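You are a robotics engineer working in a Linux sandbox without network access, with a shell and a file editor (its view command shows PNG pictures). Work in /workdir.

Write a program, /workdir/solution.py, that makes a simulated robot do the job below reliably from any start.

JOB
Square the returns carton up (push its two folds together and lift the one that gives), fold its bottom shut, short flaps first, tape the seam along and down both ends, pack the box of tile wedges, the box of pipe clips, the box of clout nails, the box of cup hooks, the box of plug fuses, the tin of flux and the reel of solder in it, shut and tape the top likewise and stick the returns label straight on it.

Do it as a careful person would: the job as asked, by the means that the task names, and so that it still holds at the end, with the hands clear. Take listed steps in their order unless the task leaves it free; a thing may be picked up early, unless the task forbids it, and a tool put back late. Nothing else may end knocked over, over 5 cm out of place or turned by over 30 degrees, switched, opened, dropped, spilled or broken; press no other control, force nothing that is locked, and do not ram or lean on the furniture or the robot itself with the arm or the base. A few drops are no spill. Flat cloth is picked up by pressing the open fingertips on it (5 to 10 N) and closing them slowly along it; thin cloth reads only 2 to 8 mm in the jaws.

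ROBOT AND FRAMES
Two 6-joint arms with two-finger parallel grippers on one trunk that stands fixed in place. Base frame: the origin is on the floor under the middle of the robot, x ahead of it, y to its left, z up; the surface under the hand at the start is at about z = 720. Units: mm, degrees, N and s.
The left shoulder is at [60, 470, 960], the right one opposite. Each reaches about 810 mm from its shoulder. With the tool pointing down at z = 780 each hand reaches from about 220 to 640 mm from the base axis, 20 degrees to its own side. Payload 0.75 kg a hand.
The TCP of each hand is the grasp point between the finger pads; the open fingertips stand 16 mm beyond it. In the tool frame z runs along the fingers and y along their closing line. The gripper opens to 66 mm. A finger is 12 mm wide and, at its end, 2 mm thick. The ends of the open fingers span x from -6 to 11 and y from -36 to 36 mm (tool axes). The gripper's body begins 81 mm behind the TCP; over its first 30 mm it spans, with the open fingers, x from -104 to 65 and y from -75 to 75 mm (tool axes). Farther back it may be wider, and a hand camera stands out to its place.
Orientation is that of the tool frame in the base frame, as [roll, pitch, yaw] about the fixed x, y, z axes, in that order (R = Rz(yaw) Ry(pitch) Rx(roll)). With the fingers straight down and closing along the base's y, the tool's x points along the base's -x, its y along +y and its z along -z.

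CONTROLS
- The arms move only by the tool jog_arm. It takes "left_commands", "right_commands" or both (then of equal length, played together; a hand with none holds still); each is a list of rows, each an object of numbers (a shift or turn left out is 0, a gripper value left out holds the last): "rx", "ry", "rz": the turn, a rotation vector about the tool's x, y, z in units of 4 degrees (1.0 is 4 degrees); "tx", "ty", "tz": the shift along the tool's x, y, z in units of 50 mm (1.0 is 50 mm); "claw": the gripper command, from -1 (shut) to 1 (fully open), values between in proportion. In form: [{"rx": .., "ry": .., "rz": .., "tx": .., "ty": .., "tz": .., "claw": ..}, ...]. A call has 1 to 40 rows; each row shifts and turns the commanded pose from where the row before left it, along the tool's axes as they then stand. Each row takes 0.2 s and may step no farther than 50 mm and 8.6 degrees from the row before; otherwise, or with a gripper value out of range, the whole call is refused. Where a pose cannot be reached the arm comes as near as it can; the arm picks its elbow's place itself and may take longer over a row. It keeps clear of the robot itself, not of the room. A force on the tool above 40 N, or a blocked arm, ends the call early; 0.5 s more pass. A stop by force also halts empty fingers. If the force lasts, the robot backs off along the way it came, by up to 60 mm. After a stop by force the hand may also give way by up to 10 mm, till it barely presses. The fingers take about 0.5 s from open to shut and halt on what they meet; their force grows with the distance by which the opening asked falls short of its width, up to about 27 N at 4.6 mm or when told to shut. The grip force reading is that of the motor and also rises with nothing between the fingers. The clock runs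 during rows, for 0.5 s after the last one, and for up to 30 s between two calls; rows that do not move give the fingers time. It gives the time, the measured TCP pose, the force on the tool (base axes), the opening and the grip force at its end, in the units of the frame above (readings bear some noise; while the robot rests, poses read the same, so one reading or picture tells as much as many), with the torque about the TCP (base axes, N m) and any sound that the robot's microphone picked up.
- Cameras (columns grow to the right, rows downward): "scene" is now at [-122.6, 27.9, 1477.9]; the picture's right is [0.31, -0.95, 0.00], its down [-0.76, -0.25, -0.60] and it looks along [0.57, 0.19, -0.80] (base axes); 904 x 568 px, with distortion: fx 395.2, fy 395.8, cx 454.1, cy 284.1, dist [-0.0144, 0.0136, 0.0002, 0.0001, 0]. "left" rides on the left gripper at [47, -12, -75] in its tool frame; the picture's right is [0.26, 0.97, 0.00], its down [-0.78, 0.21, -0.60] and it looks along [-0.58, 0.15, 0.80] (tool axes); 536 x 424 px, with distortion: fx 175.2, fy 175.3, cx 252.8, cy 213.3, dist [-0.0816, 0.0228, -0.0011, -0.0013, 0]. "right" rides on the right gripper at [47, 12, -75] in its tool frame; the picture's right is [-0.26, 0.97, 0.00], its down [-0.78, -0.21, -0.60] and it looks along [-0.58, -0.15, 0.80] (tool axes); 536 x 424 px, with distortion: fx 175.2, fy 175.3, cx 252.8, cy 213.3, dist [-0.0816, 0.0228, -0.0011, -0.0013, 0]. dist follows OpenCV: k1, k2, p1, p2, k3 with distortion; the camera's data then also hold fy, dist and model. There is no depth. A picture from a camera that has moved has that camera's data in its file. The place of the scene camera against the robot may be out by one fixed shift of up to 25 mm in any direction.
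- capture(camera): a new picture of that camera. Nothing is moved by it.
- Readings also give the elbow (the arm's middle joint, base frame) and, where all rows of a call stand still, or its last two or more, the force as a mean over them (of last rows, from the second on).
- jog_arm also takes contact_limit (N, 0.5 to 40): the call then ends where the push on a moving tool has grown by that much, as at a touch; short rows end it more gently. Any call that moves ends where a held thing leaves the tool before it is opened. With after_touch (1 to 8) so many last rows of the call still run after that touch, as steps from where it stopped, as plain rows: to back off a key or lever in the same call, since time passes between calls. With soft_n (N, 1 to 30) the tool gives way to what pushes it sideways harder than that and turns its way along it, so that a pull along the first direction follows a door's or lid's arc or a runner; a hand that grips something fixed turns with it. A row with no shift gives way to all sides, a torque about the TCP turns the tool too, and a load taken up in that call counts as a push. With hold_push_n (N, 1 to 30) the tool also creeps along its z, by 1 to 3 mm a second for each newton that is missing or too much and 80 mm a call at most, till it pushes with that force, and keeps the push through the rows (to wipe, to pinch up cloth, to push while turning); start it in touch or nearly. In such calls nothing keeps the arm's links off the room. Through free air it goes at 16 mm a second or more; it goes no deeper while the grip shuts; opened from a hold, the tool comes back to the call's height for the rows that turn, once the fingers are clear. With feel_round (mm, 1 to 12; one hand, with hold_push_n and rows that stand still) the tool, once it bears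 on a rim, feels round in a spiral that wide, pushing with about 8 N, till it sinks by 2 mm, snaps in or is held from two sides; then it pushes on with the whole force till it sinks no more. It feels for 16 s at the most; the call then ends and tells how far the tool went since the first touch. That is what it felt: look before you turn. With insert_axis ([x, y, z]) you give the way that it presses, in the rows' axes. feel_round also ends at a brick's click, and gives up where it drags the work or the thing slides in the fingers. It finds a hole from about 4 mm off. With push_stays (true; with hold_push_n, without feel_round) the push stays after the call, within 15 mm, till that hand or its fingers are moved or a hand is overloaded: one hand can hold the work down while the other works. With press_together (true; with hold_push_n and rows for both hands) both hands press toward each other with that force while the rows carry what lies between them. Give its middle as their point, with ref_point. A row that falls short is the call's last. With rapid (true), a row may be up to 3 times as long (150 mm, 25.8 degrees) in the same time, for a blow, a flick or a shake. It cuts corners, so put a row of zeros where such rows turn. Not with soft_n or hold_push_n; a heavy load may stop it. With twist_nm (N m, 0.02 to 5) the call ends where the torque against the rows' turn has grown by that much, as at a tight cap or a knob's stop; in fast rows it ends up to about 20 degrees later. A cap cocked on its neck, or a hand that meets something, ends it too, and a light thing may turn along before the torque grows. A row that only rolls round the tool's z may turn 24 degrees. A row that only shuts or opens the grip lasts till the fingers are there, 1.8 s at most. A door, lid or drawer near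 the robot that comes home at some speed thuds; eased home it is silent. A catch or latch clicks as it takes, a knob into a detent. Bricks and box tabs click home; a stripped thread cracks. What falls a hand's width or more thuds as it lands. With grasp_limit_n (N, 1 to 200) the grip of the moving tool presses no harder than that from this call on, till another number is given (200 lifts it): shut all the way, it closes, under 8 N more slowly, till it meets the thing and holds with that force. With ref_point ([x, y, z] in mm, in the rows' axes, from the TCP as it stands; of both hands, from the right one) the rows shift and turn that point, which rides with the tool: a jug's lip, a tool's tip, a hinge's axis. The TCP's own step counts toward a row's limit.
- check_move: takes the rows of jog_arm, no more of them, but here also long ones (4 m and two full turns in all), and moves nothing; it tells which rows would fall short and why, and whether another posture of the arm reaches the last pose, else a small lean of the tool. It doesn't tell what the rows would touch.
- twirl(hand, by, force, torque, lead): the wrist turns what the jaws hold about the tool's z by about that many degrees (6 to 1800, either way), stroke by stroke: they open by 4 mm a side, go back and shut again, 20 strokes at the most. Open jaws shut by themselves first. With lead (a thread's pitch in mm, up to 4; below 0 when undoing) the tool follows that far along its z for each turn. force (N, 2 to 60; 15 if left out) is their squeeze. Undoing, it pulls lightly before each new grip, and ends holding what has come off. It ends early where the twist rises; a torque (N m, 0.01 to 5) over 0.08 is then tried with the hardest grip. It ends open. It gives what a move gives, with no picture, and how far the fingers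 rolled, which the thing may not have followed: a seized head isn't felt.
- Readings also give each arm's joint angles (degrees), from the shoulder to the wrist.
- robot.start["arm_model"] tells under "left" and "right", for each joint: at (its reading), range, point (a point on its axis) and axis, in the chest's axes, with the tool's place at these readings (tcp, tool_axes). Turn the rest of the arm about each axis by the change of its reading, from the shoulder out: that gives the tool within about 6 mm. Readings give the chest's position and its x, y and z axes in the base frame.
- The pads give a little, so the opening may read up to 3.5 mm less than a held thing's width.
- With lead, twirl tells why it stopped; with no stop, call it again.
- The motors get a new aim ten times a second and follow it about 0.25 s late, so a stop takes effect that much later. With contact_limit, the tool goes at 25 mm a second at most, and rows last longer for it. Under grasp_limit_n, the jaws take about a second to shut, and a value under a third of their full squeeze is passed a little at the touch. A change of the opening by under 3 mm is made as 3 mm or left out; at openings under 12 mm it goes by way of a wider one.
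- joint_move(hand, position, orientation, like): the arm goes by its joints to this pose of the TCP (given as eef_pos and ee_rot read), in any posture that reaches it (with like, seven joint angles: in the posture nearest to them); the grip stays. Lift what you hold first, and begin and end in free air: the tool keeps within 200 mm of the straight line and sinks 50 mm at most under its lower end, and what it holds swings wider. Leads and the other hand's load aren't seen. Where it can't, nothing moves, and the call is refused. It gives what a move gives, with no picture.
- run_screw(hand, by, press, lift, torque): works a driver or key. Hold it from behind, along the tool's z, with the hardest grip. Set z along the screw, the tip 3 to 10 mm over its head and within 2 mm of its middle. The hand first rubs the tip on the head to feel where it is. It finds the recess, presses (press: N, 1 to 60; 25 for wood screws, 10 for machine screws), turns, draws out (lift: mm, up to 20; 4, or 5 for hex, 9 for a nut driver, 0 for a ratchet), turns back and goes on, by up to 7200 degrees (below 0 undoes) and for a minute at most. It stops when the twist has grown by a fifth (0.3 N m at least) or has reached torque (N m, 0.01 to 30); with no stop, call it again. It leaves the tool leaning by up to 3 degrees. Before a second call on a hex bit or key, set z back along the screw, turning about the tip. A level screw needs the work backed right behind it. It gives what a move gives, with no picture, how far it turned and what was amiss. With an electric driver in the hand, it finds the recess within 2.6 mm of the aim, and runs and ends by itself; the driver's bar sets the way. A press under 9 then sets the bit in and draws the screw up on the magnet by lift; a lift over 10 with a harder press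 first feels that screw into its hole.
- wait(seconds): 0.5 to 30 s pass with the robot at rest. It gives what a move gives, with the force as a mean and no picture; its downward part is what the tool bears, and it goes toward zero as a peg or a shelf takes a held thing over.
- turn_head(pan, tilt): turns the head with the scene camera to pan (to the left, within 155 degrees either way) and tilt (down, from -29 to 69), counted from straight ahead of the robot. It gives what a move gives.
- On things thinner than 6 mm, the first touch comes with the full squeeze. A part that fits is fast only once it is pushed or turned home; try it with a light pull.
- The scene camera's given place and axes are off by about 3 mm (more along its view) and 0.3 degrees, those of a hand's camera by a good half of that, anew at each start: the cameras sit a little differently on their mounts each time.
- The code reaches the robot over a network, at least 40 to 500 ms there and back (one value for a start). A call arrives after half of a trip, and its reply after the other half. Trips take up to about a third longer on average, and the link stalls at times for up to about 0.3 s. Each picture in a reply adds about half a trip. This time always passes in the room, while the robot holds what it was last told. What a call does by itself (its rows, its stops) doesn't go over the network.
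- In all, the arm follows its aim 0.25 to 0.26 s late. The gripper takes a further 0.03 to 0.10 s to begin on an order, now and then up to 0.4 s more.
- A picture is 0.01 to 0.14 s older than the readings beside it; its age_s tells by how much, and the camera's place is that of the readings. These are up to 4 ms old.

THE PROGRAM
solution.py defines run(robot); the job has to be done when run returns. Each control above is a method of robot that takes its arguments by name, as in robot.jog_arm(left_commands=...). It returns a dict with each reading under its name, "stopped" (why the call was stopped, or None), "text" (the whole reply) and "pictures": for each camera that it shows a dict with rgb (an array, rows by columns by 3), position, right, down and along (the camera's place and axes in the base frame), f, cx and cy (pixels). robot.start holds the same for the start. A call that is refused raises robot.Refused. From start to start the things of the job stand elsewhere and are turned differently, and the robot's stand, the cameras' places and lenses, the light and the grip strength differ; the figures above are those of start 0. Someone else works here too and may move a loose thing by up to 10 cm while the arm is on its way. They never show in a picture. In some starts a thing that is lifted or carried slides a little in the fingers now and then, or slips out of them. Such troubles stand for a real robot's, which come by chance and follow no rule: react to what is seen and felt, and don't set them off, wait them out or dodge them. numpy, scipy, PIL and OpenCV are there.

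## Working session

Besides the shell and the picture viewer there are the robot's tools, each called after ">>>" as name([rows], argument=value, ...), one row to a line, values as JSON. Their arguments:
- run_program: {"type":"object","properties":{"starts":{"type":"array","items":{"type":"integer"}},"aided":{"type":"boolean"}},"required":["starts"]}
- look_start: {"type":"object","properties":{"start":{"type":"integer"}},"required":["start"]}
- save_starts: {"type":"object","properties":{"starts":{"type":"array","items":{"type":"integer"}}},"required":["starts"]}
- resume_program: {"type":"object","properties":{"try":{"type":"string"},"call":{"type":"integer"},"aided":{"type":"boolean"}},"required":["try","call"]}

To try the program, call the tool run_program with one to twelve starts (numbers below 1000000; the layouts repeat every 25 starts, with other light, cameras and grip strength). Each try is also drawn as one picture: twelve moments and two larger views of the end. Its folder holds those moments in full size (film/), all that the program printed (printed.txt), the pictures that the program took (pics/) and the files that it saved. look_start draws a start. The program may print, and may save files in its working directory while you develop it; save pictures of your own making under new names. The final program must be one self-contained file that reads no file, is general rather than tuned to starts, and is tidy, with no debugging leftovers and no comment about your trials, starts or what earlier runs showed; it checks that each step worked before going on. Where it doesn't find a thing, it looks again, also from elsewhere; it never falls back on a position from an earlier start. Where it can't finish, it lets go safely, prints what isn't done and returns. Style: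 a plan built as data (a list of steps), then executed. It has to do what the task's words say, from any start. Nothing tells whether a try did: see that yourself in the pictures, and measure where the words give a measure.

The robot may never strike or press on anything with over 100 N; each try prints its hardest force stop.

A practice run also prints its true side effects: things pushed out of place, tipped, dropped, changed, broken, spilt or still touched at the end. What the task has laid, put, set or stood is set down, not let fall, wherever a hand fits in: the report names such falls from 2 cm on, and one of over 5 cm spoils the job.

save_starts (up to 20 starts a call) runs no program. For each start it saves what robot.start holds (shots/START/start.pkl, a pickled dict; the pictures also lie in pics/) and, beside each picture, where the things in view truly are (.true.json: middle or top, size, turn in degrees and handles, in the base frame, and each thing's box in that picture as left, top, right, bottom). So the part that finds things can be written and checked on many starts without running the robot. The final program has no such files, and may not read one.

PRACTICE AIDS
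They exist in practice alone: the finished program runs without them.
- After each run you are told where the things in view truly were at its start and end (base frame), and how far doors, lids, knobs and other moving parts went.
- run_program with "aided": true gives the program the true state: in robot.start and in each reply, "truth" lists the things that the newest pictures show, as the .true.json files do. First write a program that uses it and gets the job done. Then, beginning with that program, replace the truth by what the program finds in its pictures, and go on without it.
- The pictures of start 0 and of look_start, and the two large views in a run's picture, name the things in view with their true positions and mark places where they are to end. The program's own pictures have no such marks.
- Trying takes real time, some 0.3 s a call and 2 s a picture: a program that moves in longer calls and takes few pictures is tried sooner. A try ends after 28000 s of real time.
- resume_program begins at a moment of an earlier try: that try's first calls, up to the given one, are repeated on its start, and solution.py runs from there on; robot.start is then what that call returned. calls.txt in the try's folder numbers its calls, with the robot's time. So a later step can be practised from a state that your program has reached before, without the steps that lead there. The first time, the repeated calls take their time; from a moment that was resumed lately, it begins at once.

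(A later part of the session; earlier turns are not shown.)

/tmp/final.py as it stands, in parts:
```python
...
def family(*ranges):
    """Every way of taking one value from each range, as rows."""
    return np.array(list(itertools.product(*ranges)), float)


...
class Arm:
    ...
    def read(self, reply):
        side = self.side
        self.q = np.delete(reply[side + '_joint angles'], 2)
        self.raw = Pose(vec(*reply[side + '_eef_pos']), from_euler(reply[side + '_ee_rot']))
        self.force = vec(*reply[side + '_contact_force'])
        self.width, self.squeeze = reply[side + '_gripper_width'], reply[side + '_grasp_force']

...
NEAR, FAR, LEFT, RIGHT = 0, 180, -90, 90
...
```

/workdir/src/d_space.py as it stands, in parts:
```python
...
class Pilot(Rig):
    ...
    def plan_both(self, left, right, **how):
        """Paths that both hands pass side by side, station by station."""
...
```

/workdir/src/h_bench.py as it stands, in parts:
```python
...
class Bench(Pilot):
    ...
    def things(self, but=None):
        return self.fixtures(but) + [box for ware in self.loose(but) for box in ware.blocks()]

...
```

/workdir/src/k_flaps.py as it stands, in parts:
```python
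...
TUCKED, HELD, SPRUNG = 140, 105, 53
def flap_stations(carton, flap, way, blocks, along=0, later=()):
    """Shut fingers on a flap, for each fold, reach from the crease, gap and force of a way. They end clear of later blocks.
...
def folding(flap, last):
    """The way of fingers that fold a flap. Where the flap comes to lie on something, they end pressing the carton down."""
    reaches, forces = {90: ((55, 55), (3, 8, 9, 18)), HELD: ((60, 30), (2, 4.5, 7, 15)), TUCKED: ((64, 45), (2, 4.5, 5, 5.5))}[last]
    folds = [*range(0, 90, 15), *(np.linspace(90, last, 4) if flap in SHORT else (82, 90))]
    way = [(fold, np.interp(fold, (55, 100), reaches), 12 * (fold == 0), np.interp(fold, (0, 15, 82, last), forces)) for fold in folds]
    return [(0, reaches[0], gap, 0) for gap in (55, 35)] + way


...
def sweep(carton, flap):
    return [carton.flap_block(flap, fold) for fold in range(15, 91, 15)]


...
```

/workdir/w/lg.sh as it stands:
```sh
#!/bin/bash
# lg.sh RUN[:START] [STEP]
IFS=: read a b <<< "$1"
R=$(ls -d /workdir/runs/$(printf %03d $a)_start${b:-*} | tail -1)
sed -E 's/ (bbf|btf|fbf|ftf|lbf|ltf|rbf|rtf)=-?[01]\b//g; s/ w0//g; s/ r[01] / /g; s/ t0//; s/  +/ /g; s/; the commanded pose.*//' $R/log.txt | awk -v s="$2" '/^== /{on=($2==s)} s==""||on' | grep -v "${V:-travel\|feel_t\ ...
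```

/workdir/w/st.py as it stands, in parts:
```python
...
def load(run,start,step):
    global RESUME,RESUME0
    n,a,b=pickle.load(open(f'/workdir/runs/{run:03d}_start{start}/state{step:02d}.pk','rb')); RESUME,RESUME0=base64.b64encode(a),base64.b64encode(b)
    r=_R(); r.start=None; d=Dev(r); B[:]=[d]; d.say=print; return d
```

```bash
cd /workdir; cat src/b_motion.py; cat src/dev.py
```

```text
# ---------------------------------------------------------------- moving the arms

STIFFNESS = vec(75, 265, 227, 80, 150, 12)
# How far each joint rests from its aim: by its load, by friction and by friction under load; and the doubt in that.
LAG = np.array([[0, 0.08, 0.04, 0.3, 0.15, 0], [0.12, 0.2, 0.1, 0.25, 0.2, 0.2], [0, 0.07, 0.09, 0, 0, 0]]).T
LAG_DOUBT = np.array([[0.01, 0.08, 0.06, 0.6, 0.5, 0.01], [0.08] * 6, [0.01, 0.03, 0.03, 0.01, 0.01, 0.01]]).T
OPEN, SHUT = 66.0, 0.0
NO_PUSH = np.zeros(3)
Way = namedtuple('Way', 'pose opening push', defaults=(None, NO_PUSH))
Knot = namedtuple('Knot', 'q opening push', defaults=(None, NO_PUSH))
Load = namedtuple('Load', 'balls weight centre point up')
NO_LOAD = Load(np.zeros((0, 4)), 0.0, np.zeros(3), TIP * Z, None)


def gravity_torques(side, q):
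    k = links(side, q)
    fore = unit(k.wrist - k.elbow)
    masses = [(0.8, (SHOULDER[side] + k.elbow) / 2, 2), (0.45, k.elbow + 120 * fore, 3),
              (0.35, k.wrist - 40 * fore, 4), (0.8, k.wrist + 85 * k.tool.R[:, 2], 6)]
    origins = [SHOULDER[side], SHOULDER[side], k.elbow, k.wrist, k.wrist, k.wrist]
    out = np.zeros(6)
    for mass, at, joints in masses:
        for i in range(joints):
            arm, axis = at - origins[i], k.axes[i]
            out[i] += 9.81e-3 * mass * (arm[0] * axis[1] - arm[1] * axis[0])
    return out


def lag_terms(side, q, drag):
    weight = gravity_torques(side, q)
    return np.column_stack([weight, -drag, -drag * np.abs(weight)])


def across(orders):
    """Joint aims of the arms (row, arm, joint), changed so that a wrist passes its straight posture in one pure step.

    Returns all but the first, each with the number of the row that it stems from."""
    orders[..., 4] = np.copysign(np.maximum(np.abs(orders[..., 4]), 2), orders[..., 4])
    out, stems = [], []
    for i, (a, b) in enumerate(zip(orders, orders[1:])):
        passing = a[:, 4] * b[:, 4] < 0
        for end in (a, b) if passing.any() else ():
            out.append((a + b) / 2)
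            out[-1][passing, 4] = np.copysign(2, end[passing, 4])
        out.append(b)
        stems += [i] * (len(out) - len(stems))
    return list(zip(out, stems))


class Arm:
    """One arm: turns true tool poses into commands and readings into true poses."""

    def __init__(self, side):
        self.side = side
        self.zero, self.base, self.mount = np.zeros(6), np.zeros(3), np.zeros(6)
        self.sent = self.order = self.aim = self.q = None
        self.lag, self.rests, self.exact = LAG.copy(), [], False
        self.load, self.borne, self.held, self.trail = NO_LOAD, 0.0, None, []
        self.drag, self.push, self.opening = np.zeros(6), np.zeros(3), OPEN

    def read(self, reply):
        side = self.side
        self.q = np.delete(reply[side + '_joint angles'], 2)
        self.raw = Pose(vec(*reply[side + '_eef_pos']), from_euler(reply[side + '_ee_rot']))
        self.force = vec(*reply[side + '_contact_force'])
        self.width, self.squeeze = reply[side + '_gripper_width'], reply[side + '_grasp_force']

    def restart(self):
        """Takes the measured pose for the commanded one, as the robot does after a stop."""
        self.sent, self.order, self.aim, self.exact = self.raw, self.q, self.q, False
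        self.drag, self.push = np.zeros(6), np.zeros(3)

    def fall_short(self, before, after, text):
        """Works out what stays commanded when a row between two joint aims ends as a reply's text tells."""
        short = re.search(r'short by ([\d.]+)', text)
        length = norm(links(self.side, before).tool.p - links(self.side, after).tool.p) + 1e-6
        self.order = after + min(float(short.group(1)) / length if short else 0, 1) * (before - after)
        if short and abs(self.q[4]) < 5:
            self.order += (self.q[3] - self.order[3]) * vec(0, 0, 0, 1, 0, -1)
        self.sent = links(self.side, self.order).tool

    def true_pose(self, q):
        return links(self.side, q + self.zero).tool.shifted(self.base)

    @property
    def pose(self):
        return self.true_pose(self.q)

    @property
    def goal(self):
        return self.true_pose(self.aim)

    @property
    def abandoned(self):
        """Whether the robot has dropped the commanded pose unannounced: the arm stands far off it with no force."""
        return abs(self.q[0] - self.order[0]) > 5 and norm(self.force) < 6

    def options(self, pose):
        return postures(self.side, pose.shifted(-self.base)) - self.zero

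    def solve(self, pose, near):
        q = min(self.options(pose), key=lambda a: np.abs(a - near).sum())
        if margin(q) < 1:
            raise OutOfReach(f'the {self.side} hand cannot reach {pose.p.round()}')
        return q

    def learn(self):
        """Refits the joints' lag to where the arm has come to rest in free air."""
        if self.borne or abs(self.q[4]) < 12 or self.q[2] < 35 or np.abs(self.q - self.order).max() > 4:
            return
        self.rests.append((lag_terms(self.side, self.q, self.drag), self.q - self.order))
        terms, errors = map(np.array, zip(*self.rests))
        for i in range(6):
            prior = (0.3 / LAG_DOUBT[i]) ** 2
            self.lag[i] = np.linalg.solve(terms[:, i].T @ terms[:, i] + np.diag(prior),
                                          terms[:, i].T @ errors[:, i] + prior * LAG[i])

    def head_for(self, knot):
        """The joint aims that make the soft joints stand at a knot while the tool bears its load and pushes."""
        self.drag = np.clip(self.drag + (knot.q - self.aim) / 0.4, -1, 1)
        self.aim, self.push = knot.q, knot.push
        self.borne += np.clip(self.load.weight - self.borne, -1.5, 1.5)
        R, lift = links(self.side, self.aim).tool.R, self.borne * Z
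        torque = np.cross(R @ self.load.point, self.push) + np.cross(R @ self.load.centre, lift)
        give = np.degrees(jacobian(self.side, self.aim).T @ np.append(self.push + lift, torque) / 1000 / STIFFNESS)
        order = self.aim + give - (self.lag * lag_terms(self.side, self.aim, self.drag)).sum(1)
        order[2] = max(order[2], UPPER_BEND + 6)
        return np.clip(order, LIMITS[:, 0] + 0.5, LIMITS[:, 1] - 0.5)

    def row(self, order, opening):
        """The row for jog_arm that leads on to the given joint aims."""
        delta = self.sent.inverse() @ links(self.side, order).tool
        turn = to_rotvec(delta.R)
        part = min(1, 49.5 / (norm(delta.p) + 1e-9), 8.55 / (norm(turn) + 1e-9))
        shift, turn = part * delta.p, part * turn
        self.sent, self.order = self.sent @ Pose(shift, from_rotvec(turn)), order
        row = dict(zip(('tx', 'ty', 'tz', 'rx', 'ry', 'rz'), [*(shift / 50).tolist(), *(turn / 4).tolist()]))
        if opening is not None:
            row['claw'], self.opening = claw(opening), opening
        return row


def slack(knots):
    """Knots that leave the jaws as they are and do not push."""
    return [Knot(knot.q) for knot in knots]


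def moved(side, knots, shift):
    """Knots with the tool shifted a little."""
    def move(q):
        slopes = jacobian(side, q) * np.repeat((1, 200), 3)[:, None]
        return q + np.degrees(np.linalg.solve(slopes.T @ slopes + 100 * np.eye(6), shift @ slopes[:3]))

    return [knot._replace(q=move(knot.q)) for knot in knots]


def shortfalls(reply):
    """What a reply tells of rows that were out of reach, by hand."""
    return {key.split()[0]: text for key, text in reply.items() if 'out of reach' in key}


def claw(opening):
    return float(2 * opening / OPEN - 1)


class Rig:
    """The robot with both arms."""

    def __init__(self, robot):
        self.robot = robot
        self.arms = {side: Arm(side) for side in SIDES}
        self.left, self.right = self.arms['left'], self.arms['right']
        self.head_shift, self.head_mount, self.whites, self.heard = np.zeros(3), np.zeros(6), {}, ''
        for arm in self.arms.values():
            arm.read(robot.start)
            arm.restart()

    def call(self, control, **arguments):
        reply = getattr(self.robot, control)(**arguments)
        if 'left_eef_pos' in reply:
            for arm in self.arms.values():
                arm.read(reply)
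                arm.exact &= arm.side not in shortfalls(reply)
        self.heard += reply.get('heard') or ''
        if reply.get('stopped') or not shortfalls(reply) and any(arm.abandoned for arm in self.arms.values()):
            for arm in self.arms.values():
                arm.restart()
            raise Trouble(reply.get('stopped') or 'an arm was blocked after its last row')
        return reply

    def move(self, step=30, turn=6, **ways):
        """Takes one or both hands straight to a pose or Way each."""
        ways = {side: way if isinstance(way, Way) else Way(way) for side, way in ways.items()}
        count = max(max(norm(way.pose.p - self.arms[side].goal.p) / 25, way.pose.angle_to(self.arms[side].goal) / 8, 1)
                    for side, way in ways.items())
        knots = {}
        for side, way in ways.items():
            arm = self.arms[side]
            knots[side] = [Knot(arm.aim)]
            for f in np.linspace(0, 1, math.ceil(count) + 1)[1:]:
                q = arm.solve(arm.goal.toward(way.pose, f), knots[side][-1].q)
                knots[side].append(Knot(q, way.opening, arm.push + f * (way.push - arm.push)))
        self.follow(step, turn, **{side: run[1:] for side, run in knots.items()})

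    def follow(self, step=30, turn=6, **knots):
        """Takes one or both arms through Knots, side by side, at most step mm and turn degrees in a row."""
        rows = {side: [] for side in knots}
        last = {side: Knot(self.arms[side].aim, None, self.arms[side].push) for side in knots}
        for pair in zip(*knots.values()):
            target = dict(zip(knots, pair))
            count = max(self.rows_needed(side, last[side], knot, step, turn) for side, knot in target.items())
            for side, (q, opening, push) in target.items():
                rows[side] += [Knot(last[side].q + f * (q - last[side].q), opening,
                                    last[side].push + f * (push - last[side].push)) for f in np.arange(1, count + 1) / count]
            last = target
        self.play(rows)

    @staticmethod
    def rows_needed(side, a, b, step, turn):
        poses = [links(side, q).tool for q in np.linspace(a.q, b.q, 5)]
        pace = max(max(norm(u.p - v.p) / step, u.angle_to(v) / turn) for u, v in zip(poses, poses[1:]))
        return math.ceil(max(4 * pace, np.abs(b.q - a.q).max() / 8, norm(b.push - a.push) / 5, 1) - 0.05)

    def play(self, knots, tries=3):
        """Sends one row for each knot. An arm that sticks at its straight wrist is bent through it from where it is."""
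        arms = [self.arms[side] for side in knots]
        for arm in arms:
            arm.trail += [knot.q for knot in knots[arm.side]]
        orders = [[arm.order] + [arm.head_for(knot) for knot in knots[arm.side]] for arm in arms]
        rows = across(np.array(orders).swapaxes(0, 1))
        while rows:
            passed = [[arm.order for arm in arms]] + [order for order, _ in rows[:40]]
            reply = self.call('jog_arm', **{arm.side + '_commands': [arm.row(order[i], knots[arm.side][stem].opening)
                                                                    for order, stem in rows[:40]] for i, arm in enumerate(arms)})
            short = shortfalls(reply)
            if not short:
                rows = rows[40:]
                continue
            number, tries = min(int(re.search(r'\d+', text).group()) for text in short.values()), tries - 1
            for arm, before, after in zip(arms, passed[number - 1], passed[number]):
                arm.fall_short(before, after, short.get(arm.side, ''))
            if not tries or any(abs(self.arms[side].q[4]) > 5 for side in short):
                for arm in arms:
                    arm.aim, arm.push = arm.q, NO_PUSH
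                raise Trouble('an arm fell short at ' + ' and '.join(short.values()))
            through = np.array([arm.order for arm in arms])
            through[:, 4] = passed[number][:, 4]
            rows = [(through, rows[number - 1][1])] + rows[number - 1:]

    def pin(self, side):
        """Tells the robot an arm's present aim outright, so that it is known exactly again."""
        arm = self.arms[side]
        pose = links(side, arm.order).tool
        self.call('joint_move', hand=side, position=pose.p.tolist(), orientation=to_euler(pose.R),
                  like=np.insert(arm.order, 2, 0).tolist())
        arm.sent, arm.exact = pose, True

    def grip(self, **openings):
        """Sets the jaws' openings while the hands stay as they are."""
        self.call('jog_arm', **{side + '_commands': [{'claw': claw(opening)}] for side, opening in openings.items()})
        for side, opening in openings.items():
            self.arms[side].opening = opening


# ======== DEV ONLY
import pickle,base64,time,traceback,io,sys
I_=lambda v:','.join('%d'%round(x) for x in v)
P_=lambda P:I_([*P.p[:2],yaw_of(P)])
def getcal(s): return [s.left.zero,s.left.base,s.left.mount,s.right.zero,s.right.base,s.right.mount,s.head_shift,s.head_mount]
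class PK(pickle.Pickler):
    def persistent_id(s,o):
        if isinstance(o,type) and globals().get(o.__name__) is o and o.__module__==Pose.__module__: return o.__name__
        if isinstance(o,Thing): return 'thing:'+o.name
        if isinstance(o,Load):
            for n in('NO_LOAD','GUN_LOAD','LABEL_LOAD'):
                if o is globals()[n]: return n
class UPK(pickle.Unpickler):
    def persistent_load(s,n): return type('F',(),{'__new__':lambda *a:None}) if n=='Fit' else s.things[n[6:]] if n.startswith('thing:') else globals()[n]
class Dev(Bench):
    def __init__(s,robot):
        s.n=0; s.snd=[]; s.log=open('log.txt','w'); s.T={}; s.last=robot.start; s.tag=''; s.first=0
        if not RESUME: Bench.__init__(s,robot); return
        class R: start=None
        u=UPK(io.BytesIO(base64.b64decode(RESUME))); last=pickle.load(io.BytesIO(base64.b64decode(RESUME0))); R.start=last; Bench.__init__(s,R); s.robot=robot
        u.things={t.name:t for t in(s.gun,s.label,*s.wares)}; st=u.load()
        for h in SIDES: s.arms[h].__dict__.update(st['arms'][h].__dict__)
        for n,d in st['things'].items(): u.things[n].__dict__.update(d)
        s.__dict__.update(st['own']); s.last=last
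    def keep(s,i):
        s.first=i; skip=('robot','log','texts','arms','left','right','wares','gun','label','last','lastfit')
        st=dict(arms=s.arms,things={t.name:{k:v for k,v in t.__dict__.items() if k in('pose','slot','last')} for t in(s.gun,s.label,*s.wares)},own={k:v for k,v in s.__dict__.items() if k not in skip})
        f=io.BytesIO(); PK(f).dump(st); pickle.dump((s.n,f.getvalue(),pickle.dumps(s.plain())),open(f'state{i:02d}.pk','wb'))
    def plain(s): return {k:v for k,v in s.last.items() if k not in('pictures','truth','arm_model')}
    def say(s,*a): print(*a,file=s.log,flush=True)
    def call(s,control,**k):
        s.n+=1
        try: r=Bench.call(s,control,**k)
        except s.robot.Refused as e: s.say('   REFUSED',control,str(e)[:200]); raise
        if 'left_eef_pos' in r: s.last=r
        s.snd+=['SHORT '+v[:6]+v[-32:] for k_,v in r.items() if 'out of reach' in k_]
        s.texts=getattr(s,'texts',None) or open('texts.txt','w'); print(s.n,control,{k_:v for k_,v in r.items() if isinstance(v,str) or k_=='stopped'},file=s.texts,flush=True)
        if r.get('heard'): s.snd.append('heard:'+r['heard'][:60])
        if control=='capture':
            for t in r.get('truth') or []: s.T[t['name']]=dict(t,seen=s.n)
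            c=k['camera']; pickle.dump(dict(cal=getcal(s),pic=r['pictures'][c],truth=r.get('truth'),read=s.plain(),whites=dict(s.whites)),open(f'c{s.n:03d}_{c}.pkl','wb'))
            o=[]
            for n,t in s.T.items():
                if t['seen']!=s.n or c!='scene': continue
                if n=='returns carton': o.append(f"C {I_(t['centre'])} y{t['yaw']:.0f} t{t['tilt']}")
                elif 'now' in t: o.append(''.join(w[0] for w in n.split()[2:])+f"={t['now']:.0f}")
            s.say(f'   [{s.n}{c[0]}]',*sorted(o))
        return r
    def show(s,hs):
        snd,s.snd=s.snd,[]; f=sys._getframe(2)
        while f.f_code.co_name in('play','follow','tread','move','approach','reach_for','retreat','grip'): f=f.f_back
        s.say(s.n,s.tag or f.f_code.co_name,*[f"{h[0].upper()} {I_(a.pose.p)} e {I_(a.pose.p-a.goal.p)} r{a.pose.angle_to(a.goal):.0f}{' Q'+I_(a.q-a.aim) if np.abs(a.q-a.aim).max()>8 else ''} F {I_(a.force)} w{a.width:.0f}" for h in hs for a in [s.arms[h]]],*snd); s.tag=''
    def play(s,rows,tries=3):
        try: Bench.play(s,rows,tries)
        except Trouble as e: s.say('   TROUBLE',str(e)[:150]); s.show(list(rows)); raise
        s.show(list(rows))
    def grip(s,**k): Bench.grip(s,**k); s.tag='grip'; s.show(list(k))
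    def true(s,th):
        t=s.T.get('red tape gun' if th is s.gun else th.name)
        if not t or not th.pose: return ''
        P=on_table(*t['handles'][0][:2],t['yaw']) if th is s.gun else on_table(*t['centre'][:2],t['yaw']+90*(th is s.label))
        return 'err '+I_([*(th.pose.p-P.p)[:2],wrap(yaw_of(th.pose)-yaw_of(P),1 if getattr(th,'round',0) else 180)])
    def sight(s,*a,**k): s.lastfit=Bench.sight(s,*a,**k); return s.lastfit
    def confirm(s,th,view):
        was=th.pose
        try: return Bench.confirm(s,th,view)
        finally: now,th.pose=th.pose,s.lastfit.pose; s.say('   hand sees',th.name,'q%.2f'%s.lastfit.quality,P_(was),'->',P_(s.lastfit.pose),s.true(th)); th.pose=now
    def find(s,th,views):
        Bench.find(s,th,views); s.say('   find',th.name,len(views),P_(th.pose)+' q%.2f m%.2f p%.2f'%s.lastfit[2:5],s.true(th))
    def leads(s,th,views,near):
        L=Bench.leads(s,th,views,near)
        if not L or not sure(L[0]): s.say('   leads',th.name,len(views),[P_(f.pose)+' q%.2f m%.2f p%.2f s%.2f'%f[2:6] for f in L[:2]])
        return L
    def sight_carton(s,*a,**k): f=Bench.sight_carton(s,*a,**k); s.say('   carton',P_(s.carton.pose),'->',P_(f.pose),I_(f.shape),'q%.2f'%f.quality); return f
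def _wrap(name,tell):
    f=globals()[name]
    def g(*a,**k): r=f(*a,**k); tell(r,*a); return r
    globals()[name]=g
B=[]
_wrap('tape_cover',lambda r,*a:B[0].say('   cover %.2f'%r))
_wrap('stuck_label',lambda r,*a:B[0].say('   label',I_([*B[0].carton.pose.local(r.pose.p)[:2],wrap(yaw_of(r.pose)-yaw_of(B[0].carton.pose),180)]),'q%.2f'%r.quality))
_wrap('calibrate',lambda r,*a:B[0].say('   calibrated',r))
_wrap('sight_tube',lambda r,b:b.say('   tube',P_(b.carton.pose),'%.0f'%b.carton.angle))
def run(robot):
    b=Dev(robot); B[:]=[b]; globals()['print']=lambda *a,**k:(__import__('builtins').print(*a,**k),k or b.say('!!',*a))
    try:
        for i,step in list(enumerate(PLAN))[b.first:LAST+1]:
            b.keep(i); b.say(f"== {i} {step.words} n={b.n} t={b.last.get('t',0):.0f} cpu={time.process_time():.0f}")
            if ONCE: step=step._replace(tries=ONCE)
            if not carry_out(b,step): print('FAILED at',i); give_up(b); return
        b.keep(i+1); b.say(f"== end n={b.n} t={b.last.get('t',0):.0f} cpu={time.process_time():.0f}"); print('done')
    except Exception: b.say(traceback.format_exc()[-900:]); print('CRASH',traceback.format_exc()[-200:])
_wrap('feel_table',lambda r,b,p:b.say('   felt',p.side,np.round(b.arms[p.side].base,1)))
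def resync(b):
    for a in b.arms.values(): a.read(b.robot.start); a.restart(); a.opening=a.width if a.width>3 else 0
    b.rest()
_take=take_gun
def take_gun(b):
    _take(b); b.capture('scene')
```

```bash
cd /workdir; for r in 111 112 113 115; do for d in runs/${r}_start*; do s=${d#*start}; echo "$r:$s $(V=zzz W=190 w/lg.sh $r:$s 5 | grep -m1 -o ' [lr]bf=.*' | head -1) | $(V=zzz W=190 w/lg.sh $r:$s 5 | grep -c '!!') | $(V=zzz W=190 w/lg.sh $r:$s 5 | grep -m3 fold_short_flaps | tail -n 1 | sed -E 's/.*L [-0-9,]+ e ([-0-9,]+).*R [-0-9,]+ e ([-0-9,]+).*/\1 \2/') | $(V=zzz W=190 w/lg.sh $r:$s 16 | grep -o 'rtf=[0-9]*' | tr '\n' ' ') $(V=zzz W=190 w/lg.sh $r:$s 16 | grep -c '!!')"; done; done
```

```text
111:176  lbf=92 | 0 | -4,0,0 2,0,-3 | rtf=113  0
111:177  lbf=90 | 0 | -4,-1,-2 2,-2,-3 | rtf=113  0
111:178  lbf=86 | 0 | -3,2,-2 -2,0,-3 | rtf=113  0
111:179  lbf=90 | 0 | -3,0,-3 2,-3,-3 | rtf=113  0
111:180  lbf=90 | 0 | -5,-1,-4 3,-1,-1 | rtf=113  0
111:181  lbf=90 lw=88 | 0 | -5,-1,-5 1,-1,-2 | rtf=113  0
111:182  lbf=87 | 0 | 0,2,-4 -1,-1,-4 | rtf=113  0
111:183  lbf=94 | 0 | -2,0,-4 3,-1,-4 | rtf=114  0
111:184  lbf=90 | 0 | -4,0,-2 -1,-2,-4 | rtf=113  0
111:185  | 0 |  |  0
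111:191  lbf=92 | 0 | -4,-2,-1 -2,1,-2 |  0
111:199  | 0 |  |  0
112:185  | 0 |  |  0
112:191  lbf=89 | 0 | -6,-1,-4 -2,0,-3 | rtf=113  0
112:199  lbf=96 | 0 | -5,0,-3 2,-2,-3 | rtf=113  0
112:213  lbf=89 | 0 | -4,0,-2 1,-1,-3 | rtf=113  0
112:215  lbf=89 | 0 | -6,-3,-3 2,-2,-2 | rtf=113  0
112:217  lbf=89 rbf=92 | 0 | -4,-1,-5 1,-3,-2 | rtf=80 rtf=81 rtf=81 rtf=81 rtf=81 rtf=81 rtf=81  6
112:218  lbf=89 | 0 | -4,-1,-3 1,-2,-2 | rtf=113  0
112:219  | 0 |  |  0
112:220  lbf=88 rbf=91 | 0 | -4,0,-4 2,-1,-2 | rtf=113  0
112:221  lbf=91 | 0 | -5,-1,-3 1,-1,-4 | rtf=113  0
112:222  lbf=93 | 0 | -4,0,-4 2,-3,0 | rtf=113  0
112:223  lbf=91 | 0 | -4,0,-5 1,-4,-4 | rtf=113  0
113:185  lbf=89 | 0 | -1,0,-5 2,-3,-4 | rtf=113  0
113:200  lbf=89 | 0 | -3,1,-2 2,0,-3 | rtf=113  0
113:211  lbf=90 | 0 | -5,0,-3 3,1,0 | rtf=113  0
113:212  lbf=88 | 0 | -5,1,-5 2,0,-2 | rtf=113  0
113:214  lbf=95 | 0 | -3,-1,-2 2,-1,-1 | rtf=113  0
113:216  lbf=86 | 0 | -5,-1,-4 -2,0,-3 | rtf=113  0
113:217  lbf=89 lw=88 | 0 | -3,1,-4 2,-1,-1 | rtf=114  0
113:219  lbf=95 | 0 | -3,-1,-2 1,-1,0 | rtf=113  0
113:224  lbf=90 | 0 | -3,-3,-3 1,-1,-1 | rtf=90  1
113:243  lbf=90 | 0 | -5,0,-4 3,-1,-2 | rtf=113  0
113:245  lbf=92 | 0 | -5,-1,-3 0,-2,-3 | rtf=113  0
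113:248  lbf=89 rbf=92 | 0 | -4,-1,-3 2,-2,0 | rtf=113  0
115:253  lbf=90 | 0 | -4,-1,-4 2,-1,-5 | rtf=113  0
115:260  lbf=91 | 0 | -4,-1,-4 0,-1,-4 | rtf=113  0
115:261  lbf=88 | 0 | -4,-2,-2 1,-2,-4 | rtf=113  0
115:262  lbf=94 | 0 | -6,0,-3 1,0,0 | rtf=113  0
115:263  lbf=90 | 0 | -5,0,-4 1,-2,-3 | rtf=113  0
115:264  lbf=96 | 0 | -3,1,-3 3,0,-3 | rtf=81 rtf=81 rtf=88 rtf=88  6
115:265  lbf=87 | 0 | -4,2,-4 1,-3,-2 | rtf=113  0
115:266  lbf=87 | 0 | -6,-1,-4 -2,1,-5 | rtf=113  0
115:267  lbf=87 | 0 | -3,2,-5 1,-2,-3 | rtf=114  0
115:268  lbf=96 | 0 | -5,-1,-4 1,0,-2 | rtf=113  0
115:269  lbf=88 | 0 | -2,0,-2 3,-2,-1 | rtf=113  0
115:294  lbf=96 | 0 | -5,-3,-2 0,-1,-3 | rtf=113  0
```

```bash
cd /workdir; cat src/d_space.py; cat w/st.py
```

```text
# ---------------------------------------------------------------- keeping clear

Block = namedtuple('Block', 'pose half')


def block(pose, low, high):
    """The box between two corners that are given in a pose's axes."""
    low, high = vec(*low), vec(*high)
    return Block(Pose(pose @ ((low + high) / 2), pose.R), np.abs(high - low) / 2)


def balls_on(low, high, radius=5, gap=13):
    """Balls (x, y, z, radius) that line the faces of a box."""
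    ticks = [np.linspace(a + radius, b - radius, max(2, math.ceil((b - a - 2 * radius) / gap) + 1))
             for a, b in zip(low, high)]
    return np.array([[*p, radius] for p in itertools.product(*ticks) if any(c in (t[0], t[-1]) for c, t in zip(p, ticks))])


def finger_balls():
    balls = []
    for z in (14.5, 10, 4, -3, -11, -20, -30, -42, -55, -68):
        back = min(TIP - z, 61)
        inner, outer, wide = 0.087 * back, 2 + 0.41 * back, np.interp(back, (0, 61), (8.5, 30))
        radius = min((outer - inner) / 2, 6)
        across = np.linspace(radius - wide, wide - radius, math.ceil(2 * (wide - radius) / (4 + radius)) + 1)
        balls += [[x + 2.5, y, z, radius] for x in across for y in {round(inner + radius, 1), round(outer - radius, 1)}]
    return np.array(balls)


FINGER = finger_balls()
PALM = np.vstack([balls_on((-30, -75, -104), (25, 75, -79), 7, 16), balls_on((-104, -25, -140), (-30, 25, -92), 8, 18),
                  balls_on((30, -28, -98), (65, 28, -72), 7, 16), [[0, 0, z, 36] for z in (-130, -160, -200)]])
TOP, SLAB = block(WORLD, (100, -1000, 0), (1200, 1000, TABLE)), block(WORLD, (-300, -700, 770), (175, 700, 830))
FURNITURE = [TOP, SLAB]


LIMB_RADII = vec(36, 36, 36, 36, 36, 38, 45, 52, 40, 30, 30, 30)
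Balls = namedtuple('Balls', 'centres radii')


def arm_balls(side, tool, q, opening, load):
    """Balls that cover an arm, or a stack of them: first the fingers and what they hold, then the hand and links."""
    finger = FINGER + (0, opening / 2, 0, 0)
    hand = np.vstack([finger, finger * (1, -1, 1, 1), load.balls, PALM])
    yaw, lean = np.radians(-SIGN[side] * q[..., 0]), np.radians(q[..., 1] + UPPER_BEND)
    upper = UPPER * np.array([np.cos(yaw) * np.sin(lean), np.sin(yaw) * np.sin(lean), np.cos(lean)]).T[..., None, :]
    elbow, wrist, f = SHOULDER[side] + upper, tool.ahead(-HAND).p[..., None, :], np.linspace(0, 1, 8)[:, None]
    centres = [tool.p[..., None, :] + hand[:, :3] @ tool.R.swapaxes(-1, -2), wrist + f * (elbow - wrist),
               elbow - f[1:5] * upper]
    return Balls(np.concatenate(centres, -2).astype(np.float32), np.append(hand[:, 3], LIMB_RADII).astype(np.float32))


def gap_to_blocks(balls, blocks):
    gap = np.full(balls.centres.shape[:-2], 100.0)
    points = balls.centres.reshape(-1, 3)
    low, high = points.min(0) - 80, points.max(0) + 80
    for pose, half in blocks:
        extent = np.abs(pose.R) @ half
        if np.all(pose.p + extent > low) and np.all(pose.p - extent < high):
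            beyond = np.abs(np.float32(pose.R.T) @ points.T - np.float32(pose.p @ pose.R)[:, None]) - np.float32(half)[:, None]
            apart = np.sqrt((np.maximum(beyond, 0) ** 2).sum(0)) + np.minimum(beyond.max(0), 0)
            gap = np.minimum(gap, (apart.reshape(balls.centres.shape[:-1]) - balls.radii).min(-1))
    return gap


def screens(box, eye, points):
    """Whether a block lies between an eye and each of some points."""
    start = box.pose.local(eye)
    ray = box.pose.local(points) - start + 1e-9
    enter, leave = np.sort([(side * box.half - start) / ray for side in (-1, 1)], 0)
    return np.maximum(enter.max(-1), 0) < np.minimum(leave.min(-1), 1)


def joined(*rooms):
    return Balls(*map(np.concatenate, zip(*rooms)))


def coarse(balls):
    """An arm's balls with only every third one of the hand."""
    some = np.r_[0:len(balls.radii) - 15:3, -15:0]
    return Balls(balls.centres[..., some, :], balls.radii[some])


def gap_between(balls, others):
    centres, radii = coarse(balls)
    apart = (distance.cdist(centres.reshape(-1, 3), others.centres) - others.radii).min(1)
    return (apart.reshape(centres.shape[:-1]) - radii).min(-1)


def other(side):
    return SIDES[1 - SIDES.index(side)]


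def route(side, start, goal, room):
    """Joint angles to pass on a way from start to goal. room(q) tells the arm's clearance."""
    ends = min(room(start), 25) - 1, min(room(goal), 25) - 1

    def length(a, b):
        return norm((a - b) * (6, 5, 4, 2, 2, 1))

    def clear(a, b):
        fractions = np.linspace(0, 1, 2 + int(length(a, b) / 14))
        path = (a + f * (b - a) for f in sorted(fractions, key=lambda v: (v * 7.3) % 1))
        return all(room(q) >= min(25, ends[0] + length(q, start) / 8, ends[1] + length(q, goal) / 8) for q in path)

    if clear(start, goal):
        return [goal]
    random = np.random.default_rng(0)
    f = random.uniform(-0.1, 1.1, (900, 1)) + random.normal(0, 0.2, (900, 6))
    vias = start + f * (goal - start) + random.normal((0, -12, -8, 0, 0, 0), (20, 18, 18, 15, 25, 10), (900, 6))
    vias = sorted((q for q in vias if margin(q) > 6 and q[2] > 25), key=lambda q: length(start, q) + length(q, goal))
    out, back = [], []
    for via in vias:
        if room(via) < 30 or links(side, via).tool.p[0] < 120:
            continue
        reached, leads_on = clear(start, via), clear(via, goal)
        if reached and leads_on:
            return [via, goal]
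        for pair in [(via, b) for b in back[:6]] * reached + [(a, via) for a in out[:6]] * leads_on:
            if clear(*pair):
                return [*pair, goal]
        out += [via] * reached
        back += [via] * leads_on
    raise OutOfReach(f'the {side} hand finds no free way')


def strain(q):
    """How near joint angles come to their limits, to a straight elbow and to a straight wrist."""
    spare, elbow = margin(q), np.nan_to_num(q[..., 2]) - UPPER_BEND
    cost = np.maximum(0, 1 - spare / 12) + 2 * np.maximum(0, 1 - elbow / 40) ** 2
    cost += 0.5 * np.maximum(0, 1 - np.abs(np.nan_to_num(q[..., 4])) / 15)
    return np.where((spare < 2.5) | (elbow < 14), np.inf, cost)


Station = namedtuple('Station', 'poses opening push avoid touch cost', defaults=(NO_PUSH, (), (), 0.0))
Path = namedtuple('Path', 'side knots picks cost room')


def picked(stations, picks):
    return [s._replace(poses=Pose(s.poses.p[picks], s.poses.R[picks]), cost=0.0) for s in stations]


class Pilot(Rig):
    """The robot, with a sense of the room that its arms need."""

    def balls(self, side, q=None, opening=None, load=None):
        arm = self.arms[side]
        q = arm.aim if q is None else q
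        return arm_balls(side, arm.true_pose(q), q, arm.opening if opening is None else opening, load or arm.load)

    def swept(self, side, knots=(Knot(None),), load=None):
        """The room that an arm takes as it stands, or at all of some knots."""
        return joined(*(coarse(self.balls(side, knot.q, knot.opening, load)) for knot in knots))

    def room_at(self, side, station, picks, q, load, partner):
        balls = arm_balls(side, Pose(station.poses.p[picks], station.poses.R[picks]), q, station.opening, load)
        body = Balls(balls.centres[:, -len(PALM) - len(LIMB_RADII):], balls.radii[-len(PALM) - len(LIMB_RADII):])
        shunned = Block(SLAB.pose.shifted(-1.5 * station.push), SLAB.half + 6)
        gaps = [gap_to_blocks(balls, [*station.avoid, SLAB, shunned]), gap_to_blocks(body, [*station.touch, TOP])]
        return np.min(gaps if partner is None else [*gaps, gap_between(balls, partner) - 15], 0)

    def commanded_gap(self, side, station, q):
        """The gap to the other arm as the robot checks it: uncalibrated, and with the command ahead of a pushing hand."""
        mate, lever = self.arms[other(side)], np.cross(Z, station.poses.p[0] - SHOULDER[side])
        tools = stack([links(side, a).tool for a in q]).shifted(lever * (lever @ station.push) / (1000 * STIFFNESS[0]))
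        return gap_between(arm_balls(side, tools, q, station.opening, NO_LOAD),
                           arm_balls(mate.side, mate.sent, mate.order, mate.opening, NO_LOAD))

    def costs(self, side, stations, want, turn, stay, load, partners):
        """Dynamic programming over the stations' poses and both wrist postures."""
        arm, total, before, trail = self.arms[side], None, None, []
        for station, partner in zip(stations, partners):
            count = len(station.poses.p)
            q, axes = arm.options(station.poses).reshape(-1, 6), np.tile(station.poses.R.reshape(-1, 9), (2, 1))
            own = (strain(q).reshape(2, -1) + station.cost).ravel()
            live = np.flatnonzero(own < np.inf)
            if total is None:
                apart = np.abs(q[live] - arm.aim)
                reach, came = 0.02 * apart.sum(1) + np.where(stay & (apart.max(1) > 40), np.inf, 0), live
            else:
                was, was_q, was_axes = before
                barred = distance.cdist(q[live], was_q, 'chebyshev') > 40
                if turn is None:
                    barred |= live[:, None] % count != was % count
                else:
                    barred |= axes[live] @ was_axes.T < 1 + 2 * cos_sin(turn)[0]
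                step = np.where(barred, np.inf, total + 0.04 * distance.cdist(q[live], was_q))
                reach, came = step.min(1), step.argmin(1)
            keep = reach < np.inf
            if not keep.any():
                raise OutOfReach(f'the {side} hand cannot reach {station.poses.p[0].round()}')
            live, reach, came = live[keep], reach[keep], came[keep]
            picks, back = np.unique(live % count, return_inverse=True)
            room = self.room_at(side, station, picks, q[picks], load, partner)[back]
            if partner is not None and station.push[:2].any():
                room = np.minimum(room, self.commanded_gap(side, station, q[live]))
            keep = room > 0
            if not keep.any():
                raise OutOfReach(f'the {side} hand finds no room at {station.poses.p[0].round()}')
            live, room = live[keep], room[keep]
            total = reach[keep] + own[live] + 4 * np.maximum(0, 1 - room / want) ** 2
            before = live, q[live], axes[live]
            trail.append((live % count, q[live], came[keep], room))
        return total, trail

    def plan(self, side, stations, want=12, turn=None, stay=False, load=None, beside=None):
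        """The best path that takes one pose from each station.

        The whole arm keeps clear of a station's blocks to avoid, and all but the fingers and their load of those to
        touch, if it can by want mm. From station to station the tool turns by turn degrees at most; without turn it
        takes the same pick at all of them. With stay the path begins near the present joint angles. The other arm
        takes the room that beside lists, station by station (None for none), or else stands as it does."""
        partners = beside or [self.swept(other(side))]
        partners = partners + partners[-1:] * len(stations)
        total, trail = self.costs(side, stations, want, turn, stay, load or self.arms[side].load, partners)
        at, knots, picks, room = total.argmin(), [], [], math.inf
        for station, (pick, q, came, gap) in zip(stations[::-1], trail[::-1]):
            knots.insert(0, Knot(q[at], station.opening, station.push))
            picks.insert(0, pick[at])
            room, at = min(room, gap[at]), came[at]
        return Path(side, knots, picks, total.min() / len(stations), room)

    def rate(self, side, stations, want=12, beside=None):
        """For each pick, the cost of the path that takes it at all stations; infinite where there is none."""
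        rates = np.full(len(stations[0].poses.p), np.inf)
        try:
            total, trail = self.costs(side, stations, want, None, False, NO_LOAD, [beside] * len(stations))
        except OutOfReach:
            return rates
        np.minimum.at(rates, trail[-1][0], total / len(stations))
        return rates

    def plan_both(self, left, right, **how):
        """Paths that both hands pass side by side, station by station."""
        stations = {'left': left, 'right': right}
        for side in SIDES:
            first = self.plan(side, stations[side], beside=[None], **how)
            taken = [self.swept(side, [knot]) for knot in first.knots]
            try:
                second = self.plan(other(side), stations[other(side)], beside=taken, **how)
            except OutOfReach:
                if side == SIDES[-1]:
                    raise
                continue
            return sorted((first, second), key=lambda path: path.side)

    def travel(self, side, goal, blocks):
        """Takes an arm through free air to the given joint angles."""
        arm, partner = self.arms[side], self.swept(other(side))
        if np.abs(goal - arm.aim).max() < 0.1:
            return

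        def room(q):
            balls = self.balls(side, q)
            if arm.load.up is not None and (arm.true_pose(q).R @ arm.load.up)[2] < -0.25:
                return -1
            return min(gap_to_blocks(balls, [*blocks, *FURNITURE]), gap_between(balls, partner) - 15)

        step, turn = (25, 4) if arm.load.weight else (40, 7)
        self.follow(step, turn, **{side: [Knot(q) for q in route(side, arm.aim, goal, room)]})
        arm.trail = [goal]
        arm.learn()

    def approach(self, path, blocks):
        """Brings a hand to the beginning of its path."""
        side, (q, opening, _) = path.side, path.knots[0]
        self.travel(side, q, blocks)
        if opening != self.arms[side].opening:
            self.grip(**{side: opening})

    def tread(self, paths, first, end, step, turn=6):
        """Takes hands along a part of their paths, side by side."""
        self.follow(step, turn, **{path.side: path.knots[first:end] for path in paths})

    def retreat(self, *paths):
        """Takes hands back along their paths without pushing."""
        self.follow(14, **{path.side: slack(path.knots[::-1]) for path in paths})
# load(run,start,step) -> Dev bench at that state (offline)
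exec(open('/workdir/w/lib.py').read())
import base64
LAST=ONCE=0; RESUME=RESUME0=b''
os.chdir('/workdir/w/dry'); exec(open('/workdir/src/dev.py').read())
def load(run,start,step):
    global RESUME,RESUME0
    n,a,b=pickle.load(open(f'/workdir/runs/{run:03d}_start{start}/state{step:02d}.pk','rb')); RESUME,RESUME0=base64.b64encode(a),base64.b64encode(b)
    r=_R(); r.start=None; d=Dev(r); B[:]=[d]; d.say=print; return d
```

```bash
cd /workdir; cat > w/t120.py <<'EOF'
exec(open('/workdir/w/st.py').read())
import sys
def fold2(flap,last,reach=45,force=5.5):
    reaches, forces = (64, reach), (2, 4.5, 5, force)
    folds = [*range(0, 90, 15), *np.linspace(90, last, 4)]
    way = [(fold, np.interp(fold, (55, 100), reaches), 12 * (fold == 0), np.interp(fold, (0, 15, 82, last), forces)) for fold in folds]
    return [(0, reaches[0], gap, 0) for gap in (55, 35)] + way
for run,start,step in [(115,264,16),(113,224,16),(115,266,16),(115,268,16),(115,264,5),(115,266,5)]:
    b=load(run,start,step); c=b.carton
    for last,reach in [(140,45),(146,45),(150,45),(155,45),(150,52),(155,52)]:
        TUCKED=last
        try:
            top=step==16
            P=b.plan_both(flap_stations(c,NEAR,fold2(NEAR,last,reach),b.things()),flap_stations(c,FAR,folding(FAR,HELD) if top else fold2(FAR,last,reach),b.things(),-35*top,sweep(c,LEFT) if top else ()),turn=15)
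            fam=family(range(-20, 61, 10), range(-60, 61, 10), range(0, 360, 90))
            print(run,start,step,last,reach,[(round(p.room,1),round(p.cost,2),[tuple(int(v) for v in fam[i]) for i in p.picks[-4:]]) for p in P])
        except OutOfReach as e: print(run,start,step,last,reach,e)
EOF
python3 w/t120.py
```

```text
115 264 16 140 45 [(np.float64(10.0), np.float64(0.89), [(0, 0, 0), (0, 0, 0), (0, 0, 0), (0, 0, 0)]), (np.float64(10.0), np.float64(0.85), [(10, 0, 90), (10, 0, 90), (10, 0, 90), (10, 0, 90)])]
115 264 16 146 45 [(np.float64(7.8), np.float64(0.93), [(0, 0, 0), (0, 0, 0), (0, 0, 0), (0, 0, 0)]), (np.float64(10.0), np.float64(0.85), [(10, 0, 90), (10, 0, 90), (10, 0, 90), (10, 0, 90)])]
115 264 16 150 45 [(np.float64(10.0), np.float64(0.98), [(0, 0, 0), (0, 0, 0), (0, 0, 0), (-10, 0, 0)]), (np.float64(10.0), np.float64(0.85), [(10, 0, 90), (10, 0, 90), (10, 0, 90), (10, 0, 90)])]
115 264 16 155 45 [(np.float64(8.4), np.float64(0.99), [(0, 0, 0), (0, 0, 0), (0, 0, 0), (-10, 0, 0)]), (np.float64(10.0), np.float64(0.85), [(10, 0, 90), (10, 0, 90), (10, 0, 90), (10, 0, 90)])]
115 264 16 150 52 [(np.float64(5.6), np.float64(1.0), [(0, 0, 0), (0, 0, 0), (0, 0, 0), (0, 0, 0)]), (np.float64(9.5), np.float64(0.87), [(10, 0, 90), (10, 0, 90), (10, 0, 90), (10, 0, 90)])]
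115 264 16 155 52 [(np.float64(9.9), np.float64(0.99), [(0, 0, 0), (0, 0, 0), (0, 0, 0), (-10, 0, 0)]), (np.float64(9.5), np.float64(0.87), [(10, 0, 90), (10, 0, 90), (10, 0, 90), (10, 0, 90)])]
113 224 16 140 45 [(np.float64(10.0), np.float64(0.94), [(0, 0, 0), (0, 0, 0), (0, 0, 0), (0, 0, 0)]), (np.float64(10.0), np.float64(0.87), [(10, 0, 90), (10, 0, 90), (10, 0, 90), (10, 0, 90)])]
113 224 16 146 45 [(np.float64(7.8), np.float64(0.98), [(0, 0, 0), (0, 0, 0), (0, 0, 0), (0, 0, 0)]), (np.float64(10.0), np.float64(0.87), [(10, 0, 90), (10, 0, 90), (10, 0, 90), (10, 0, 90)])]
113 224 16 150 45 [(np.float64(5.3), np.float64(1.05), [(0, 0, 0), (0, 0, 0), (0, 0, 0), (0, 0, 0)]), (np.float64(10.0), np.float64(0.87), [(10, 0, 90), (10, 0, 90), (10, 0, 90), (10, 0, 90)])]
113 224 16 155 45 [(np.float64(8.4), np.float64(1.07), [(0, 0, 0), (0, 0, 0), (0, 0, 0), (-10, 0, 0)]), (np.float64(10.0), np.float64(0.87), [(10, 0, 90), (10, 0, 90), (10, 0, 90), (10, 0, 90)])]
113 224 16 150 52 [(np.float64(5.6), np.float64(1.07), [(0, 0, 0), (0, 0, 0), (0, 0, 0), (0, 0, 0)]), (np.float64(9.5), np.float64(0.89), [(10, 0, 90), (10, 0, 90), (10, 0, 90), (10, 0, 90)])]
113 224 16 155 52 [(np.float64(9.9), np.float64(1.08), [(0, 0, 0), (0, 0, 0), (0, 0, 0), (-10, 0, 0)]), (np.float64(9.5), np.float64(0.89), [(10, 0, 90), (10, 0, 90), (10, 0, 90), (10, 0, 90)])]
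115 266 16 140 45 [(np.float64(10.0), np.float64(0.87), [(0, 0, 0), (0, 0, 0), (0, 0, 0), (0, 0, 0)]), (np.float64(10.0), np.float64(0.84), [(10, 0, 90), (10, 0, 90), (10, 0, 90), (10, 0, 90)])]
115 266 16 146 45 [(np.float64(7.8), np.float64(0.91), [(0, 0, 0), (0, 0, 0), (0, 0, 0), (0, 0, 0)]), (np.float64(10.0), np.float64(0.84), [(10, 0, 90), (10, 0, 90), (10, 0, 90), (10, 0, 90)])]
115 266 16 150 45 [(np.float64(10.0), np.float64(0.97), [(0, 0, 0), (0, 0, 0), (0, 0, 0), (-10, 0, 0)]), (np.float64(10.0), np.float64(0.84), [(10, 0, 90), (10, 0, 90), (10, 0, 90), (10, 0, 90)])]
115 266 16 155 45 [(np.float64(8.4), np.float64(0.98), [(0, 0, 0), (0, 0, 0), (0, 0, 0), (-10, 0, 0)]), (np.float64(10.0), np.float64(0.84), [(10, 0, 90), (10, 0, 90), (10, 0, 90), (10, 0, 90)])]
115 266 16 150 52 [(np.float64(5.6), np.float64(0.99), [(0, 0, 0), (0, 0, 0), (0, 0, 0), (0, 0, 0)]), (np.float64(9.5), np.float64(0.86), [(10, 0, 90), (10, 0, 90), (10, 0, 90), (10, 0, 90)])]
115 266 16 155 52 [(np.float64(9.9), np.float64(0.98), [(0, 0, 0), (0, 0, 0), (0, 0, 0), (-10, 0, 0)]), (np.float64(9.5), np.float64(0.86), [(10, 0, 90), (10, 0, 90), (10, 0, 90), (10, 0, 90)])]
115 268 16 140 45 [(np.float64(10.0), np.float64(0.84), [(0, 0, 0), (0, 0, 0), (0, 0, 0), (0, 0, 0)]), (np.float64(10.0), np.float64(0.83), [(10, 0, 90), (10, 0, 90), (10, 0, 90), (10, 0, 90)])]
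115 268 16 146 45 [(np.float64(7.8), np.float64(0.88), [(0, 0, 0), (0, 0, 0), (0, 0, 0), (0, 0, 0)]), (np.float64(10.0), np.float64(0.83), [(10, 0, 90), (10, 0, 90), (10, 0, 90), (10, 0, 90)])]
115 268 16 150 45 [(np.float64(10.0), np.float64(0.91), [(0, 0, 0), (0, 0, 0), (0, 0, 0), (-10, 0, 0)]), (np.float64(10.0), np.float64(0.83), [(10, 0, 90), (10, 0, 90), (10, 0, 90), (10, 0, 90)])]
115 268 16 155 45 [(np.float64(8.4), np.float64(0.92), [(0, 0, 0), (0, 0, 0), (0, 0, 0), (-10, 0, 0)]), (np.float64(10.0), np.float64(0.83), [(10, 0, 90), (10, 0, 90), (10, 0, 90), (10, 0, 90)])]
115 268 16 150 52 [(np.float64(10.0), np.float64(0.92), [(0, 0, 0), (0, 0, 0), (0, 0, 0), (-10, 0, 0)]), (np.float64(9.5), np.float64(0.85), [(10, 0, 90), (10, 0, 90), (10, 0, 90), (10, 0, 90)])]
115 268 16 155 52 [(np.float64(9.9), np.float64(0.91), [(0, 0, 0), (0, 0, 0), (0, 0, 0), (-10, 0, 0)]), (np.float64(9.5), np.float64(0.85), [(10, 0, 90), (10, 0, 90), (10, 0, 90), (10, 0, 90)])]
115 264 5 140 45 [(np.float64(10.0), np.float64(0.96), [(10, 0, 0), (10, 0, 0), (10, 0, 0), (0, 0, 0)]), (np.float64(8.1), np.float64(0.84), [(0, 0, 0), (0, 0, 0), (0, 0, 0), (0, 0, 0)])]
115 264 5 146 45 [(np.float64(7.8), np.float64(0.99), [(10, 0, 0), (10, 0, 0), (10, 0, 0), (0, 0, 0)]), (np.float64(7.8), np.float64(0.87), [(0, 0, 0), (0, 0, 0), (0, 0, 0), (0, 0, 0)])]
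115 264 5 150 45 [(np.float64(10.0), np.float64(1.04), [(10, 0, 0), (10, 0, 0), (0, 0, 0), (-10, 0, 0)]), (np.float64(8.1), np.float64(0.89), [(0, 0, 0), (0, 0, 0), (0, 0, 0), (-10, 0, 0)])]
115 264 5 155 45 [(np.float64(8.4), np.float64(1.04), [(10, 0, 0), (10, 0, 0), (0, 0, 0), (-10, 0, 0)]), (np.float64(8.1), np.float64(0.91), [(0, 0, 0), (0, 0, 0), (0, 0, 0), (-10, 0, 0)])]
115 264 5 150 52 [(np.float64(10.0), np.float64(1.03), [(10, 0, 0), (10, 0, 0), (0, 0, 0), (-10, 0, 0)]), (np.float64(6.2), np.float64(1.04), [(0, 0, 0), (0, 0, 0), (0, 0, 0), (-10, 0, 0)])]
115 264 5 155 52 [(np.float64(9.9), np.float64(1.02), [(10, 0, 0), (10, 0, 0), (0, 0, 0), (-10, 0, 0)]), (np.float64(6.2), np.float64(1.0), [(0, 0, 0), (0, 0, 0), (0, 0, 0), (-10, 0, 0)])]
115 266 5 140 45 [(np.float64(10.0), np.float64(1.16), [(10, 0, 0), (10, 0, 0), (10, 0, 0), (0, 0, 0)]), (np.float64(4.5), np.float64(1.12), [(-10, 0, 0), (-10, 0, 0), (-10, 0, 0), (-10, 0, 0)])]
115 266 5 146 45 [(np.float64(7.8), np.float64(1.18), [(10, 0, 0), (10, 0, 0), (10, 0, 0), (0, 0, 0)]), (np.float64(4.5), np.float64(1.12), [(-10, 0, 0), (-10, 0, 0), (-10, 0, 0), (-10, 0, 0)])]
115 266 5 150 45 [(np.float64(5.3), np.float64(1.24), [(10, 0, 0), (10, 0, 0), (10, 0, 0), (0, 0, 0)]), (np.float64(4.5), np.float64(1.13), [(-10, 0, 0), (-10, 0, 0), (-10, 0, 0), (-10, 0, 0)])]
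115 266 5 155 45 [(np.float64(2.0), np.float64(1.37), [(20, 0, 0), (20, 0, 0), (10, 0, 0), (0, 0, 0)]), (np.float64(8.1), np.float64(1.01), [(-10, 0, 0), (-10, 0, 0), (-10, 0, 0), (-10, 0, 0)])]
115 266 5 150 52 [(np.float64(5.6), np.float64(1.23), [(20, 0, 0), (20, 0, 0), (10, 0, 0), (0, 0, 0)]), (np.float64(8.1), np.float64(0.98), [(-10, 0, 0), (-10, 0, 0), (-10, 0, 0), (-10, 0, 0)])]
115 266 5 155 52 [(np.float64(1.4), np.float64(1.39), [(20, 0, 0), (20, 0, 0), (10, 0, 0), (0, 0, 0)]), (np.float64(8.1), np.float64(0.98), [(-10, 0, 0), (-10, 0, 0), (-10, 0, 0), (-10, 0, 0)])]
```

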